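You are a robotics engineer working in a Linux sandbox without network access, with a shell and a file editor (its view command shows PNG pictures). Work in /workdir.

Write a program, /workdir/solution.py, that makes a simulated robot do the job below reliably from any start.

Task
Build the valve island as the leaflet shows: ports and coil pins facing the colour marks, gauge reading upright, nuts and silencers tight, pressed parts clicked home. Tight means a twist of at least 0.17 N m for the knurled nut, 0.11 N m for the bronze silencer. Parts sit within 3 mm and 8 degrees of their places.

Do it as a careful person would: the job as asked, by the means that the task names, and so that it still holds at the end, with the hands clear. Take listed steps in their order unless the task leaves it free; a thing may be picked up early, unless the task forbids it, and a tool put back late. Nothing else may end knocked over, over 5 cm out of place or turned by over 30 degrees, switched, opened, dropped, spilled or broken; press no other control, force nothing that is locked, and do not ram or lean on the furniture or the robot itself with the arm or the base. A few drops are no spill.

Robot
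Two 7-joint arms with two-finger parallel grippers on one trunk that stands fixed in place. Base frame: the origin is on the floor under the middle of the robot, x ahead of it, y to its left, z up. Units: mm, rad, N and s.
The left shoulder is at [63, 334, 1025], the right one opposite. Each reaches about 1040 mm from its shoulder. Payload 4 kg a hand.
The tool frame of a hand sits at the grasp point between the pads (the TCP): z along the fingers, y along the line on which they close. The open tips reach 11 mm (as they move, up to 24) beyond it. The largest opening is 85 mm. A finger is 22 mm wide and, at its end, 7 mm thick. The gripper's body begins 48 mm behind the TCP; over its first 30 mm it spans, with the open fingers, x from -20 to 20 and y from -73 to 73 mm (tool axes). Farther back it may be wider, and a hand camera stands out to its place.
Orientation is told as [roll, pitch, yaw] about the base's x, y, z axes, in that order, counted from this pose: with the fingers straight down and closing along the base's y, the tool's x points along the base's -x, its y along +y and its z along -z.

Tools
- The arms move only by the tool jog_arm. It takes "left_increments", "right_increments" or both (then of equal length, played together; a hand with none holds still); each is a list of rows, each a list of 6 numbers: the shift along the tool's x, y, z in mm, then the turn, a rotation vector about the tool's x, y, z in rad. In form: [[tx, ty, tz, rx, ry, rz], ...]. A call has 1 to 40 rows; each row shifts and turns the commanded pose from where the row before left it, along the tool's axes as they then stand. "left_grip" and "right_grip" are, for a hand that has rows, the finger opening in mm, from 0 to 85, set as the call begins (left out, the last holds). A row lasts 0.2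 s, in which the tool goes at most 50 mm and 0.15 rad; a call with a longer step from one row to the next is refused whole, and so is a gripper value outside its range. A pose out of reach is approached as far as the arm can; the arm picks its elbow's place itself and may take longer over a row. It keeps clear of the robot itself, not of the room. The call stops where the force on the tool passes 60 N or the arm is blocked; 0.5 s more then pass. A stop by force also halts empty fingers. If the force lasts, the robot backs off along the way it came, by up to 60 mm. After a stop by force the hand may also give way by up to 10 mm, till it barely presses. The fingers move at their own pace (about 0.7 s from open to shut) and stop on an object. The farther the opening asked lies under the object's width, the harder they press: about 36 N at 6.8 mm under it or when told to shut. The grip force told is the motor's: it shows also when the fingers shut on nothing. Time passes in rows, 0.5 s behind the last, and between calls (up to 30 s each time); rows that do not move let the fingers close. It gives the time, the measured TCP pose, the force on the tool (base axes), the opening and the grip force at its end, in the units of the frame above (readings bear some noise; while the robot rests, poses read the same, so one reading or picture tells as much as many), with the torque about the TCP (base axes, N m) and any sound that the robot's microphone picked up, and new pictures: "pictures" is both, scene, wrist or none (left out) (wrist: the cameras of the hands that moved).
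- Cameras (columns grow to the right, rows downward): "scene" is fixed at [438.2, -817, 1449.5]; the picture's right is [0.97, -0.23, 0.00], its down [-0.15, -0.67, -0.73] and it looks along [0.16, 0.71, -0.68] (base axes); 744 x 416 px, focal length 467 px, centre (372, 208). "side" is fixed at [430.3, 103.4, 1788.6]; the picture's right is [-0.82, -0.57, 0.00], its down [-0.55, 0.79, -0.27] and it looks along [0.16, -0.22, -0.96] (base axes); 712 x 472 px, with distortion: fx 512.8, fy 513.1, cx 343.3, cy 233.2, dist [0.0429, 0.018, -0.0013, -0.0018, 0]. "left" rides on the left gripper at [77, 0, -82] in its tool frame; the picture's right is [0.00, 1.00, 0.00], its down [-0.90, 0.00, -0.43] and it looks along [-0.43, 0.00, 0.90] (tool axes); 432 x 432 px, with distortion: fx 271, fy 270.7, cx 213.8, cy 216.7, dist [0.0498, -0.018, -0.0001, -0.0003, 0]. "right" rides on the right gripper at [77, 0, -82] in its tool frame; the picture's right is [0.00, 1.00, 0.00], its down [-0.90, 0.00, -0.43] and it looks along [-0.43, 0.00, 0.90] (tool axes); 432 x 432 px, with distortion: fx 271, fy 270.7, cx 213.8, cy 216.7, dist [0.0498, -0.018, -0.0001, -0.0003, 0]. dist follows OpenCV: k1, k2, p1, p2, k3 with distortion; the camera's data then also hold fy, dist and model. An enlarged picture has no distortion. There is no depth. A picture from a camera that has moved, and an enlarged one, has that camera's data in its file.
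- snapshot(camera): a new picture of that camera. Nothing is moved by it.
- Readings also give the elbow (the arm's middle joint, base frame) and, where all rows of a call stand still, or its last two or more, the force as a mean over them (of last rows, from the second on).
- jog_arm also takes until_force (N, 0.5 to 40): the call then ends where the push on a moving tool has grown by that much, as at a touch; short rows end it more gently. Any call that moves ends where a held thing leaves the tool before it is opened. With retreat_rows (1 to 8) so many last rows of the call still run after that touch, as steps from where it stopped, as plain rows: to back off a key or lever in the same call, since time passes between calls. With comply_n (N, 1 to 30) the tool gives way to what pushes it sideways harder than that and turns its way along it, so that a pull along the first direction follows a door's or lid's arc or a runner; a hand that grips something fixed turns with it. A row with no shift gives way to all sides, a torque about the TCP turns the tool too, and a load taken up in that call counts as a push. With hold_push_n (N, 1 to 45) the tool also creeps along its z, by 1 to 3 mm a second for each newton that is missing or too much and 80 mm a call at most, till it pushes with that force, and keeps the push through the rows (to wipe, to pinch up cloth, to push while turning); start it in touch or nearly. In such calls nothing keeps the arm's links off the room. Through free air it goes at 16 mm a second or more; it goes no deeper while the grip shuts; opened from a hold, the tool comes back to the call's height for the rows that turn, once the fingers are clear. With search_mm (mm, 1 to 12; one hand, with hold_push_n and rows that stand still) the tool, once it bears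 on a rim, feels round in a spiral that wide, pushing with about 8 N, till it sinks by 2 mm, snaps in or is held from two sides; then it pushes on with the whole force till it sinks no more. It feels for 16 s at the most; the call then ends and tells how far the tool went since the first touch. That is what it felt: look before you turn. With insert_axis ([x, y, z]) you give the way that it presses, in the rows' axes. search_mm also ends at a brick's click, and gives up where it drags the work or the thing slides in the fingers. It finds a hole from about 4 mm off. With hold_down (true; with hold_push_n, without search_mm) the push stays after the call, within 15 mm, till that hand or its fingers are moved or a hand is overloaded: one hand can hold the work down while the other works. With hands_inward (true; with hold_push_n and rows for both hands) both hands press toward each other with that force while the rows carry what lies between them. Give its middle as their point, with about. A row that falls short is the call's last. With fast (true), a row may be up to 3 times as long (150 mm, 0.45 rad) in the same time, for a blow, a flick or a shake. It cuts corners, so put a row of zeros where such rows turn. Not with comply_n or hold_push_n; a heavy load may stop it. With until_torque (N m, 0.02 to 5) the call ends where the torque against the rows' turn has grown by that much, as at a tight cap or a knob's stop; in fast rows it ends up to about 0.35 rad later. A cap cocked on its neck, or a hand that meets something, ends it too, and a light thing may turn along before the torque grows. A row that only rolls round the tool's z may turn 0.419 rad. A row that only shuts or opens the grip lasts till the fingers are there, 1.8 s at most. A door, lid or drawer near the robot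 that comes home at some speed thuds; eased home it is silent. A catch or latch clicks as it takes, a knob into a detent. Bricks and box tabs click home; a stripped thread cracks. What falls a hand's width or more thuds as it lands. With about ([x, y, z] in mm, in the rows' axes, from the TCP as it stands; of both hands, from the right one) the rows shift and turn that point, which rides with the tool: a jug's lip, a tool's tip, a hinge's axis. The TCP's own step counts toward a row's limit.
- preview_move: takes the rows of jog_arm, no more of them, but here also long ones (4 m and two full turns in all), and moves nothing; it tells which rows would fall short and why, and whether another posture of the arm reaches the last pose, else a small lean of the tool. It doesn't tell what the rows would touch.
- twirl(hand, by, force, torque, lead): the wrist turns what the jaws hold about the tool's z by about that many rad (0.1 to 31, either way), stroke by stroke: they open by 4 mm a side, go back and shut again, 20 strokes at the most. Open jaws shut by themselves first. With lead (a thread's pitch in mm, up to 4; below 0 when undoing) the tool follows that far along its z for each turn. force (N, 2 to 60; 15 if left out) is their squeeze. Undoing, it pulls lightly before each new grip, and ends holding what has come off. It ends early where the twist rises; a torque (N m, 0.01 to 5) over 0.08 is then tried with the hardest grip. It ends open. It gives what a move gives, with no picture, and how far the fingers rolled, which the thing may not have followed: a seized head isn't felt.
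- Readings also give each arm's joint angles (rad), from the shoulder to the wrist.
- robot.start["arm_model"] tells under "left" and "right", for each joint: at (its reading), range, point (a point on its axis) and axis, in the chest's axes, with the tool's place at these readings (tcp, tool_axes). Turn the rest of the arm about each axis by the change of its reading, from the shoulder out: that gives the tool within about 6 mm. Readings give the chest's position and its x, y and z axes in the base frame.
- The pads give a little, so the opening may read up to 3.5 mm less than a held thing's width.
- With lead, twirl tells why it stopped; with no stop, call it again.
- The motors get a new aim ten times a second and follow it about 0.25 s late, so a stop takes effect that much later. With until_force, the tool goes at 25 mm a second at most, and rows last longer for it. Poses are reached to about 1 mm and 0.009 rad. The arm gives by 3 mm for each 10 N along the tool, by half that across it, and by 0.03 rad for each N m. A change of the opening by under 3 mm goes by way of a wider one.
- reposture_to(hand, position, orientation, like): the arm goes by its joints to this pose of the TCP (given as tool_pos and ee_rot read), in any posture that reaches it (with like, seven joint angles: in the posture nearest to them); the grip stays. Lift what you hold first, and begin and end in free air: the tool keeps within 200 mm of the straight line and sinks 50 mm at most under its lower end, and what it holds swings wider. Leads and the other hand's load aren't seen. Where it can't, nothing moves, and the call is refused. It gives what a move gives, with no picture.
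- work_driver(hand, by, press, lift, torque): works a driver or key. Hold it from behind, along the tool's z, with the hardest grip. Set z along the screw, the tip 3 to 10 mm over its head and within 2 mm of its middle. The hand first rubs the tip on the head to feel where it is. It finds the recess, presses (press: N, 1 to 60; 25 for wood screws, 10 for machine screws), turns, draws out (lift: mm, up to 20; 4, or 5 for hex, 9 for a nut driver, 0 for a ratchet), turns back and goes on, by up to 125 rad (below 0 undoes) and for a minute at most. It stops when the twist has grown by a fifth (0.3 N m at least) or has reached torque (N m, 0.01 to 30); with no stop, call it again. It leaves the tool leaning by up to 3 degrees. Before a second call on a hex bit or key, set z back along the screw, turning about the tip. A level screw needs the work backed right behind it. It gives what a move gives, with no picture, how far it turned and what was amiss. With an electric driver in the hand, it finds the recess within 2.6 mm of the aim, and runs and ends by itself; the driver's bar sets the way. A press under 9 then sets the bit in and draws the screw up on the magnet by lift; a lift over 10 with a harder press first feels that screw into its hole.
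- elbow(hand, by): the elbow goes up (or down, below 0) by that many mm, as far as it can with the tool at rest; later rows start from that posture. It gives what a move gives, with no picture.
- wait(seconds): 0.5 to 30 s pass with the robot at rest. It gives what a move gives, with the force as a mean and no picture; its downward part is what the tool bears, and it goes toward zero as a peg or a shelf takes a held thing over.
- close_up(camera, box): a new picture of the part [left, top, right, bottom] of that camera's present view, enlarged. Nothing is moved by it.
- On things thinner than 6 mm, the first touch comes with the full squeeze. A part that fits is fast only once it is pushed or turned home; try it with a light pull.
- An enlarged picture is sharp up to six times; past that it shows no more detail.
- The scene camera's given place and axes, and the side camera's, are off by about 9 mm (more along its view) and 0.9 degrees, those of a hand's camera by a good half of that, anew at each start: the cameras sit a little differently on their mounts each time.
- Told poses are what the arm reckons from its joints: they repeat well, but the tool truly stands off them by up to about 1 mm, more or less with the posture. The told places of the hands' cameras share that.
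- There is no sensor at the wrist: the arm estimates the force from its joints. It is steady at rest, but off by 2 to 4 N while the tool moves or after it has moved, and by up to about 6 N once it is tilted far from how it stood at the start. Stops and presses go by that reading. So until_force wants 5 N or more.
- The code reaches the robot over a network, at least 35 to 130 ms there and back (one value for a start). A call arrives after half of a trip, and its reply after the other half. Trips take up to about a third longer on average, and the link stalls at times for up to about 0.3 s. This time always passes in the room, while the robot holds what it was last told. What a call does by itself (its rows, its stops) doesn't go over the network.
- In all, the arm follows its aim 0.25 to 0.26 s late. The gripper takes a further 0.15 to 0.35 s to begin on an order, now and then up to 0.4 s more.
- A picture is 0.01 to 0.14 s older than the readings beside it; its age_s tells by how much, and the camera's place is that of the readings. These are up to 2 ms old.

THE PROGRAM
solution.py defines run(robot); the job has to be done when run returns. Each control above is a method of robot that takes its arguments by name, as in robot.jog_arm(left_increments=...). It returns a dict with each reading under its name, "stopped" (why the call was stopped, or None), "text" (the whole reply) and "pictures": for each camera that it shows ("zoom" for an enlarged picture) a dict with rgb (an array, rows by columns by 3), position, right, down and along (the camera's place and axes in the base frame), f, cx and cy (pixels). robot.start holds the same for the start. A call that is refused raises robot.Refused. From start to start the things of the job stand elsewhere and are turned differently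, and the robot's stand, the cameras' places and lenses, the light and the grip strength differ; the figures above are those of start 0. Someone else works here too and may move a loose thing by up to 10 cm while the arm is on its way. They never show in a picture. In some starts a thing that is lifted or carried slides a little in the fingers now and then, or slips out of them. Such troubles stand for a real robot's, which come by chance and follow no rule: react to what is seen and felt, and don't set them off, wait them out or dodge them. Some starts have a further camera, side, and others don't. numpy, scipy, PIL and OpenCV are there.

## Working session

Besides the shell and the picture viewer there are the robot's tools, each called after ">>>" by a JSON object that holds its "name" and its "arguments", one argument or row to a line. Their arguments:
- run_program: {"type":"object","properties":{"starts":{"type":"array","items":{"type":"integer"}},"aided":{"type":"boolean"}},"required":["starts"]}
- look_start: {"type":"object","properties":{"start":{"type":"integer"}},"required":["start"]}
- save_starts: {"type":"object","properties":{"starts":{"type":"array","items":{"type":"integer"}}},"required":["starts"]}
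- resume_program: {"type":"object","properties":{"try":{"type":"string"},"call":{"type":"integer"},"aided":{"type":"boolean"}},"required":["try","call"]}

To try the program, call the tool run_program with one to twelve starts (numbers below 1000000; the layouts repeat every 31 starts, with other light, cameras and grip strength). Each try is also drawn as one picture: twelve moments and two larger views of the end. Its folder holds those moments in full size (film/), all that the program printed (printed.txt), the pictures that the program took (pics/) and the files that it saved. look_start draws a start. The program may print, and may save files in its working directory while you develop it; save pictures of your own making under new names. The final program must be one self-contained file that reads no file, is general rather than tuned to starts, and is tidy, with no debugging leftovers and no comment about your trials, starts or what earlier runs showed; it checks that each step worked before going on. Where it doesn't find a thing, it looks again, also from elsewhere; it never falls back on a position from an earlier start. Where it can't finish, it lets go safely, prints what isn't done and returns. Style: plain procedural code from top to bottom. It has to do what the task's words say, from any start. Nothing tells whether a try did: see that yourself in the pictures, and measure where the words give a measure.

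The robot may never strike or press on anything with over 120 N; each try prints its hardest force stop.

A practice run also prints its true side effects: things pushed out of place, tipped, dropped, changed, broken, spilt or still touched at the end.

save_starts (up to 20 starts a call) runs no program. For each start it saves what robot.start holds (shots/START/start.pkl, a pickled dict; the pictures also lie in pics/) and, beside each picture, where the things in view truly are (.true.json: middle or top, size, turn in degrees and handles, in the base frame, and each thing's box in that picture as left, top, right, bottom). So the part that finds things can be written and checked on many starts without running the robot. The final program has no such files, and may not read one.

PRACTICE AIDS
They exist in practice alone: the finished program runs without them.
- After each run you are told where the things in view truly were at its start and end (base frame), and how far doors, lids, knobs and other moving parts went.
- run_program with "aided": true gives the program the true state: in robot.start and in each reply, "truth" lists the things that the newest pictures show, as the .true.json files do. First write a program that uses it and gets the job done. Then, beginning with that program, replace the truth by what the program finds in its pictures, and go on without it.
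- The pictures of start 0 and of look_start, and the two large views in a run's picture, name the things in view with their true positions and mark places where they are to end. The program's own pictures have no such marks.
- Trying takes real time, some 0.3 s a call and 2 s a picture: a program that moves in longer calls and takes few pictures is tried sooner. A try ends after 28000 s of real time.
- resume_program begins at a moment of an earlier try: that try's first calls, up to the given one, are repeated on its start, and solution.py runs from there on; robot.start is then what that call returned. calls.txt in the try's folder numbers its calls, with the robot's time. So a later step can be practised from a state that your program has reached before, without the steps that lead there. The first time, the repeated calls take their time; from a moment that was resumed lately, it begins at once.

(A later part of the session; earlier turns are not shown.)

```bash
cd /workdir && wc -l src/* && cat mk.sh && diff -r src src_034 && echo same
```

```text
   20 src/00_head.py
  102 src/10_geometry.py
  139 src/20_models.py
  151 src/30_arms.py
   64 src/40_pictures.py
   74 src/42_edges.py
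   70 src/45_manifold.py
  294 src/50_finding.py
  396 src/60_planning.py
  139 src/70_looking.py
  421 src/80_handling.py
  175 src/90_job.py
 2045 total
#!/bin/bash
cd /workdir
python3 - "$@" <<'PY'
import sys,glob,re
src='\n\n\n'.join(open(f).read().strip('\n') for f in sorted(glob.glob('src/*.py')))+'\n'
open('dev/lib.py','w').write(src)
if len(sys.argv)>1:
    src+=''.join('\n\n'+open(f).read() for f in ['dev/hooks.py']+sys.argv[1:])
else:
    src=re.sub(r'^ +note\(.*\n','',src,flags=re.M).replace('def note(*a): pass\n\n\n','')
open('solution.py','w').write(src)
PY
python3 -m py_compile solution.py
same
```

```bash
cd /workdir && cat src/60_planning.py
```

```text
# ---------------------------------------------------------------- room to move

MAP_CORNER = np.array([250.0, -800.0])
MAP_SIZE = (850, 1500)                      # cells of 1 mm
MARGINS = (1, 2, 4, 7, 11, 16)
CARRYING_HEIGHT = 45.0                      # clears small parts even if they have been moved


def draw_heights(heights, solids):
    """Raises a map of heights to the tops of the solids."""
    for body in solids:
        low = np.clip(np.floor(body["corners"][:, :2].min(0) - MAP_CORNER), 0, MAP_SIZE).astype(int)
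        high = np.clip(np.ceil(body["corners"][:, :2].max(0) - MAP_CORNER) + 1, 0, MAP_SIZE).astype(int)
        cells = np.dstack(np.mgrid[low[0]:high[0], low[1]:high[1]]) + MAP_CORNER
        upward = body["normals"][:, 2] + 1e-6
        levels = (body["offsets"] - cells @ body["normals"][:, :2].T) / upward
        top, bottom = levels[..., upward > 0].min(2), levels[..., upward < 0].max(2)
        patch = heights[low[0]:high[0], low[1]:high[1]]
        patch[:] = np.maximum(patch, np.where(top > bottom, top, 0))
    return heights


def map_terrain(without=None, parts=None):
    """Maps how high things stand on the bench, once for each margin round them."""
    if "fixed heights" not in world:
        fixed = fixtures() + placed(SCREW_TABS + [WALL], world["bench"]) + placed([LEAFLET_FOOT], world["leaflet"])
        world["fixed heights"] = draw_heights(np.full(MAP_SIZE, BENCH_HEIGHT, np.float32), fixed)
    parts = [part for part in world["parts"] if part is not without] if parts is None else parts
    heights = draw_heights(world["fixed heights"].copy(), [body for part in parts for body in solids_of(part)])
    layers = []
    for before, margin in zip((0,) + MARGINS, MARGINS):
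        heights = cv2.dilate(heights, disc(margin - before))
        layers.append(heights + 1 + 0.4 * margin)
    world["terrain"] = np.array(layers)


def skin(solids, spacing):
    """Points all over bodies that have four corners below and four above."""
    points = []
    for body in solids:
        cube = body["corners"][[0, 1, 3, 2, 4, 5, 7, 6]].reshape(2, 2, 2, 3)
        for axis in range(3):
            first, last = np.moveaxis(cube, axis, 0)
            count = int(np.ceil(norm(last - first, axis=-1).max() / spacing)) + 1
            cube = np.linspace(first, last, count, axis=axis)
        outer = np.pad(np.zeros(np.subtract(cube.shape[:3], 2), bool), 1, constant_values=True)
        points.append(cube[outer])
    return np.vstack(points)


@lru_cache(maxsize=None)
def hand_cloud(opening):
    """Points on the hand in the tool's frame, each with the least margin that it has to keep."""
    fingers = finger_solids(opening)
    half = len(fingers) // 2
    groups = [skin(fingers[:2] + fingers[half:half + 2], 6), skin(fingers[2:half] + fingers[half + 2:], 10),
              np.vstack([skin(HAND_BOXES, 18), HAND_RINGS])]
    return np.vstack(groups), np.repeat([0, 1, 3], [len(group) for group in groups])


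def depth_in_terrain(poses, points, layers):
    """How deep the deepest of the points lies in the terrain, for each pose."""
    spots = points @ poses[:, :3, :3].transpose(0, 2, 1) + poses[:, None, :3, 3]
    cells = np.clip(spots[..., :2] - MAP_CORNER + 0.5, 0, np.subtract(MAP_SIZE, 1)).astype(int)
    return (world["terrain"][layers, cells[..., 0], cells[..., 1]] - spots[..., 2]).max(1)


def crowding(poses, opening):
    """A cost for how little room the hand has at each pose; infinite where it has none."""
    points, layers = hand_cloud(opening)
    costs = np.full(len(poses), np.inf)
    left = np.flatnonzero(depth_in_terrain(poses, points[::9], layers[::9]) < 0)
    for extra, cost in enumerate((5.0, 1.5, 0.0)):
        left = left[depth_in_terrain(poses[left], points, layers + extra) < 0]
        costs[left] = cost
    return costs


def has_room(pose, opening):
    """Whether the hand would keep clear at a pose, but for what the margins can make up for."""
    return depth_in_terrain(pose[None], *hand_cloud(round(opening)))[0] < 4


def strain(hand, poses, rise=70.0):
    """A cost for how awkward each pose is to reach and to rise from; infinite where out of reach."""
    stretch = np.maximum(*(norm(wrist(poses) + [0, 0, z] - shoulder(hand), axis=-1) for z in (0, rise)))
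    turned = abs(wrist_turn(hand, poses))
    crossed = np.maximum(-SIDE[hand] * wrist(poses)[..., 1], 0)
    costs = (np.maximum(stretch - 620, 0) / 60) ** 2 + (turned / 110) ** 4 + (crossed / 120) ** 2
    return np.where((stretch > 300) & (stretch < 712) & (turned < 160) & (crossed < 200), costs, np.inf)


def low_way(path, heights, load):
    """The path raised no more than to the heights that it needs, so that what slips has no long fall."""
    under = path[:, 2, 3] - (path[:, 2, :3] @ load.T + path[:, 2, 3:]).min(1)
    heights = np.maximum(heights, BENCH_HEIGHT + CARRYING_HEIGHT + under)
    heights[[0, -1]] = np.maximum(heights[[0, -1]], path[[0, -1], 2, 3])
    steps = np.arange(len(path))
    heights = np.max(heights - 10 * np.maximum(abs(steps - steps[:, None]) - 2, 0), 1)
    heights = np.minimum(np.maximum.accumulate(heights), np.maximum.accumulate(heights[::-1])[::-1])
    return [shift(z=heights[step] - path[step, 2, 3]) @ path[step] for step in (*steps[:-1:2], -1)]


def route(hand, start, end, opening, load=None):
    """Poses that lead the hand, and the points of its load, from start to end over all that is between."""
    points = hand_cloud(round(opening))[0]
    points = points if load is None else np.vstack([points, load])
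    front = world["bench"][0, 3] - 40
    options = []
    for stops in ([start, end], [start, *(shift(min(front - pose[0, 3], 0)) @ pose for pose in (start, end)), end]):
        path = np.array(path_through(hand, stops, 10.0, 0.06))
        ends = np.minimum(*(norm(path[:, :2, 3] - pose[:2, 3], axis=1)
                            + 60 * norm(path[:, :3, :3] - pose[:3, :3], axis=(1, 2)) for pose in (start, end)))
        layers = np.clip(ends // 8, 0, 4).astype(int)[:, None]
        heights = path[:, 2, 3] + depth_in_terrain(path, points, layers) + 15
        if load is None:
            way = [shift(z=max(heights.max() - pose[2, 3], 0)) @ pose for pose in stops]
        else:
            way = low_way(path, heights, load)
        options.append((max(heights.max(), min(start[2, 3], end[2, 3])) + 40 * len(stops), way + [end]))
    return min(options, key=lambda option: option[0])[1]


def in_reach(hand, poses):
    """Asks the robot whether the tool can go through the poses."""
    for mm in (60.0, 120.0, 250.0, 500.0):
        rows = rows_through(hand, poses, mm, mm / 300)
        if len(rows) <= 40:
            break
    try:
        return "every row is in reach" in command("preview_move", **{hand + "_increments": rows})["text"]
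    except world["robot"].Refused:
        return False


# ---------------------------------------------------------------- grasps

def grasps_at(floor, tip_z, headings, width, cost, leans=range(-50, 61, 10), top=np.inf):
    """Ways to hold a part over a spot of the floor that it rests on, each with a cost.

    'floor' and the tool's poses are in the part's frame. 'tip_z' is the fingertips' height over that floor;
    the pads have to get well under the 'top' of a flat part.
    """
    grasps = []
    for heading in headings:
        axes = floor @ turn("z", heading)
        for lean in leans:
            best = float(np.clip(lean / 5, -5, 5))
            z = max(tip_z, 2.8 + 11 * abs(np.sin(np.radians(lean))))
            for ahead in sorted({best, -1.5 * np.sign(lean), 8.0 * np.sign(lean + 1)}):
                if z - ahead * np.tan(np.radians(lean)) < top - 4:
                    grasps.append({"tool": axes @ aimed([ahead, 0, z], 0, lean) @ shift(z=-fingertip(width)),
                                   "axes": axes, "width": width, "firm": cost < 4,
                                   "cost": cost + ((lean - 15) / 28) ** 2 + abs(ahead - best) / 4})
    return grasps


def beside(z, radius, side=180):
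    """The floor under a part that lies on its side, with the heading 'side' of its own frame pointing up."""
    return turn("z", side) @ shift(z=z) @ turn("y", 90) @ shift(z=-radius)


def overhead(z):
    """The floor under a part that stands on its head."""
    return shift(z=z) @ turn("x", 180)


def symmetries(kind, pose):
    """The turns that leave a part looking as it did."""
    step = 10 if kind in ROUND and not shows_dial(kind, pose) else 180 if kind == "plate" else 360
    return np.array([turn("z", angle) for angle in range(0, 360, step)])


def stances(kind, pose, wanted=True, wider=0.0, aside=0.0, sweep=0):
    """For each hand and wanted grasp of a part at a pose: the least cost, the tool's pose and the opening.

    The fingers open by 'wider' more than usual, their middle is 'aside' of the part's, and the hand
    keeps room to turn by 'sweep' degrees.
    """
    grasps = GRASPS[kind]
    tools = pose @ symmetries(kind, pose)[None] @ np.array([grasp["tool"] for grasp in grasps])[:, None]
    tools = tools @ shift(y=aside)
    widths = np.array([grasp["width"] for grasp in grasps])
    strains = np.array([strain(hand, tools) for hand in HANDS])
    usable = np.isfinite(strains).any(0) & (tools[..., 2, 2] < -0.45) & (abs(tools[..., 2, 1]) < 0.6)
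    usable &= np.reshape(wanted, (-1, 1))
    room, openings = np.full(usable.shape, np.inf), np.zeros(usable.shape)
    for width in np.unique(widths):
        chosen = usable & (widths == width)[:, None]
        if chosen.any():
            chosen[chosen] = np.isfinite(crowding(tools[chosen], width + 2))
            choices = np.minimum(width + wider + np.array(list(GAPS)), 85)
            costs = np.full((len(choices), chosen.sum()), np.inf)
            for row, opening, cost in zip(costs, choices, GAPS.values()):
                tight = costs.min(0) > cost
                deeper = shift(z=fingertip(width) - fingertip(opening))
                row[tight] = cost + crowding(tools[chosen][tight] @ deeper, opening)
            room[chosen], openings[chosen] = costs.min(0), choices[costs.argmin(0)]
    costs = np.max([np.roll(strains + room, step, 2) for step in range(sweep // 10 + 1)], 0)
    rows, best = np.arange(len(grasps)), costs.argmin(2)
    return {"pose": pose, "cost": costs.min(2), "tool": tools[rows, best], "opening": openings[rows, best]}


def swung(part, degrees):
    """A part's pose once it is turned where it lies."""
    middle = centre_of(part)
    return shift(*middle) @ turn("z", degrees) @ shift(*-middle) @ part["pose"]


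def rough_stances(part, skew, aside):
    """Stances that are askew or off the middle, from which the closing fingers square the part up."""
    by_body = [grasp["width"] > 10 or not aside for grasp in GRASPS[part["kind"]]]
    source = stances(part["kind"], swung(part, skew), by_body, 0.55 * abs(skew) + 2 * abs(aside), aside)
    return {**source, "cost": source["cost"] + abs(skew) / 4 + abs(aside) / 4}


def is_top_heavy(part):
    return part["kind"] in STEM_LENGTH and tilt_of(part["pose"]) < 70


def leg_costs(kind, first, second):
    return first["cost"] + second["cost"] + second["beyond"] + [grasp["cost"] for grasp in GRASPS[kind]]


def free_spots():
    """The roomiest places in front of the manifold: to the left, in the middle and to the right."""
    taken = world["terrain"][0] > BENCH_HEIGHT + 3
    x, y = np.mgrid[:MAP_SIZE[0], :MAP_SIZE[1]] + MAP_CORNER[:, None, None]
    taken |= x < world["bench"][0, 3] - 240
    room = np.minimum(cv2.distanceTransform(np.uint8(~taken), cv2.DIST_L2, 3), 75)
    spots = []
    for middle in (220, 0, -220):
        cell = np.argmax(room - 0.12 * np.hypot(x - 520, 0.7 * (y - middle)) - 1000 * (room < 48))
        spots.append((x.flat[cell], y.flat[cell]))
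    return spots


def possible(stops):
    """Which grasps either hand can take at one of the stops."""
    return np.isfinite([stop["cost"] for stop in stops]).any((0, 1))


def add_stopovers(kind, upright, sources, targets):
    """Adds places on the bench from where a part can be taken anew, each with the cost of what follows."""
    rests = [rest for rest in attitudes(kind, upright, 30 if upright else 60) if upright or abs(rest[2, 2]) < 0.1]
    if kind == "gauge" and upright:
        rests = [turn("z", heading) for heading in range(0, 360, 60)]
    # A nut that is laid on its side is let go just above the bench, since the pads stand out past it.
    level = BENCH_HEIGHT + 4.5 * (kind == "nut" and not upright)
    wanted = possible(sources + targets)
    for spot in free_spots():
        for rest in rests:
            pose = settled(kind, shift(*spot) @ rest @ shift(*-middle_of(kind)), level)
            stop = stances(kind, pose, wanted)
            stop["beyond"] = REGRASP_COST + min(leg_costs(kind, stop, target).min() for target in targets)
            targets.append(stop)


def best_legs(kind, sources, targets, direct):
    costs = np.array([[leg_costs(kind, source, target) for target in targets] for source in sources])
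    costs[int(direct):, 0] = np.inf
    order = np.argsort(costs, axis=None)[:60]
    return [{"cost": costs[s, t, h, g], "hand": HANDS[h], "grasp": GRASPS[kind][g], "last": t == 0,
             "from": sources[s]["tool"][h, g], "opening": sources[s]["opening"][h, g],
             "to": targets[t]["tool"][h, g], "release": targets[t]["opening"][h, g], "end": targets[t]["pose"]}
            for s, t, h, g in zip(*np.unravel_index(order, costs.shape)) if np.isfinite(costs[s, t, h, g])]


def plan_legs(part, goal, thorough=True, direct=True):
    """Ways to carry a part to its goal, or else to where it can be taken anew; the best first."""
    kind = part["kind"]
    direct = direct and (kind != "gauge" or shows_dial(kind, part["pose"]))
    map_terrain(part)
    sources = [stances(kind, part["pose"])]
    firm = [grasp["firm"] for grasp in GRASPS[kind]]
    targets = [{**stances(kind, goal, firm, sweep=FIRST_TURN * (kind in THREADS)), "beyond": 0.0}]
    legs = best_legs(kind, sources, targets, direct)
    if not thorough or (legs and legs[0]["cost"] < REGRASP_COST + 2):
        return legs
    if sources[0]["cost"].min() > 5:
        sources += [rough_stances(part, skew, 0) for skew in (-30, -15, 15, 30)]
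    if min(source["cost"].min() for source in sources) > 12 and not is_top_heavy(part):
        sources += [rough_stances(part, skew, aside) for skew in (-36, -22, 0, 22, 36) for aside in (-10, 0, 10)]
    for upright in (True, False):
        if possible(sources).any() and (upright or not legs):
            add_stopovers(kind, upright, sources, targets)
            legs = best_legs(kind, sources, targets, direct)
    return legs


def pushers(height):
    """Poses of the shut hand about to push along x at the origin, on a part of that height; and their costs."""
    tools, costs = [], []
    for lean in (0, 15, 30, 42, 54):
        for toward in range(0, 360 if lean else 1, 15):
            for square in range(0, 360, 45):
                tool = turn("z", toward) @ turn("y", lean) @ turn("z", square - toward) @ FINGERS_DOWN
                points = apply(tool, hand_cloud(0)[0])
                floor = points[:, 2].min() - 4
                low = points[points[:, 2] < floor + height]
                front = low[low[:, 0] > low[:, 0].max() - 2]
                tools.append(shift(-front[:, 0].max(), -front[:, 1].mean(), -floor) @ tool)
                costs.append(lean / 30 + (front[:, 2].min() - floor) / 10 - np.ptp(front[:, 1]) / 10)
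    return np.array(tools), np.array(costs)


def push_starts(part, frame, tools, costs):
    """The best poses from which to push a part along a frame's x, with their costs for either hand."""
    x, y, _ = apply(inv(frame) @ part["pose"], cloud_of(part["kind"])).T
    asides = np.array([0, -7, 7, -14, 14])
    starts = np.vstack([frame @ shift(x[abs(y - aside) < 12].min(initial=0) - 5, aside) @ tools for aside in asides])
    swing = 2 * np.ptp(x) / np.ptp(y) + abs(asides[:, None]) / 5        # how much the part tends to swing aside
    costs = np.array([strain(hand, starts, 40) for hand in HANDS]) + np.ravel(costs + swing)
    reached = np.isfinite(costs).any(0)
    costs[:, reached] += crowding(starts[reached], 0)
    best = np.argsort(costs.min(0))[:150]
    return starts[best], costs[:, best]


def awkwardness(part, push):
    """How hard a part will be to grip after a push that may also turn it."""
    costs = [stances(part["kind"], push @ swung(part, angle))["cost"].min() for angle in range(-40, 41, 20)]
    return np.minimum(costs, 25).mean() + push[0, 3] / 25


def plan_nudges(part):
    """Ways to push a part that can't be gripped to where it can, with shut fingers; the best first."""
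    points = apply(part["pose"], cloud_of(part["kind"]))
    points = points[points[:, 2] > part["level"] + 7]
    tools, costs = pushers(points[:, 2].max() - part["level"])
    frames = [shift(*centre_of(part)[:2], part["level"]) @ turn("z", heading) for heading in range(0, 360, 15)]
    map_terrain()
    options = [(frame[:3, 0], *push_starts(part, frame, tools, costs)) for frame in frames]
    map_terrain(part)
    points = points[depth_in_terrain(np.array([shift(*point) for point in points]), np.zeros((1, 3)), 1) < 0]
    plans = []
    for way, starts, costs in options:
        for length in range(5, 161, 5):
            push = shift(*length * way)
            if not len(points) or depth_in_terrain(push[None], points, 0)[0] > 0:
                break
            if length % 20:
                continue
            ends = shift(*5 * way) @ push @ starts
            costs[np.isinf(crowding(ends, 0) + [strain(hand, ends, 40) for hand in HANDS])] = np.inf
            if not np.isfinite(costs).any():
                break
            h, index = np.unravel_index(costs.argmin(), costs.shape)
            plans.append({"cost": costs.min() + awkwardness(part, push) + length / 30, "hand": HANDS[h],
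                          "from": starts[index], "to": ends[index], "push": push})
    return sorted(plans, key=lambda plan: plan["cost"])


GAPS = {14.0: 0.0, 9.0: 0.7, 5.0: 2.5}        # how much wider than the part the fingers open, and the cost
REGRASP_COST = 6.0
EITHER_WAY = (0, 180)
CROSSWISE = (90, 270)
ALL_ROUND = range(0, 360, 15)
FEW_LEANS = (-20, 0, 20, 40)
VALVE_GRASPS = (grasps_at(shift(-3), 8, EITHER_WAY, 30, 0)
                + grasps_at(shift(8), 40, ALL_ROUND, 9, 3)
                + grasps_at(shift(-4.6), 10, CROSSWISE, 69, 5)
                + grasps_at(shift(-17) @ beside(14, 15, 90), 8, CROSSWISE, 29, 5, FEW_LEANS)
                + grasps_at(shift(-17) @ beside(14, 15, 270), 8, CROSSWISE, 29, 5, FEW_LEANS)
                + grasps_at(beside(14, 30), 35, EITHER_WAY, 30, 5, FEW_LEANS))
GRASPS = {
    **{colour + " valve": VALVE_GRASPS for colour in VALVE_COLOURS},
    "plate": (grasps_at(shift(), 3, [0], 30, 0)
              + grasps_at(shift(), 3, [90], 60, 3.5)
              + grasps_at(shift(y=4), 13, [90], 60, 4, (20, 24, 30))
              + grasps_at(beside(8, 15, 90), 12, CROSSWISE, 16, 4, FEW_LEANS)
              + grasps_at(overhead(16), 3, [90], 60, 4)),
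    "coil": (grasps_at(shift(-1), 10, EITHER_WAY, 22, 0)
             + grasps_at(shift(-1), 21, EITHER_WAY, 22, 3)
             + grasps_at(shift(-7), 6, CROSSWISE, 38, 6)
             + grasps_at(shift(-2) @ beside(15, 11, 90), 6, CROSSWISE, 30, 4)
             + grasps_at(shift(-2) @ beside(15, 11, 270), 6, CROSSWISE, 30, 4)
             + grasps_at(beside(15, 12), 10, EITHER_WAY, 22, 4, FEW_LEANS)
             + grasps_at(overhead(30), 10, EITHER_WAY, 22, 4)),
    "nut": (grasps_at(shift(), 3, [0], 24, 0)
            + grasps_at(shift(), 8.5, [0], 24, 2.5, range(-25, 31, 5))
            + grasps_at(shift(2), 14, [0], 24, 4, (20, 22, 24, 27, 30))
            + grasps_at(beside(9, 12), 6, EITHER_WAY, 24, 4, FEW_LEANS)
            + grasps_at(overhead(15), 3, [0], 24, 4, top=11)),
    "silencer": (grasps_at(shift(), 21, [0], 20, 0)
                 + grasps_at(shift(), 35, [0], 19, 4)
                 + grasps_at(beside(29, 10), 6, EITHER_WAY, 20, 3, FEW_LEANS)
                 + grasps_at(beside(21.6, 10), 4, CROSSWISE, 43, 4, [0])),
    "coupling": (grasps_at(shift(), 27, [0], 23, 0)
                 + grasps_at(shift(), 37, [0], 23, 3)
                 + grasps_at(beside(35, 11.5), 7, EITHER_WAY, 23, 3, FEW_LEANS)
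                 + grasps_at(beside(26, 11.5), 5, CROSSWISE, 52, 4, [0])),
    "gauge": (grasps_at(shift(), 24, ALL_ROUND, 39.4, 0)
              + grasps_at(beside(31, 19.7), 12, EITHER_WAY, 39.4, 4)
              + grasps_at(overhead(40), 3, [0], 39.4, 4)),
}
```

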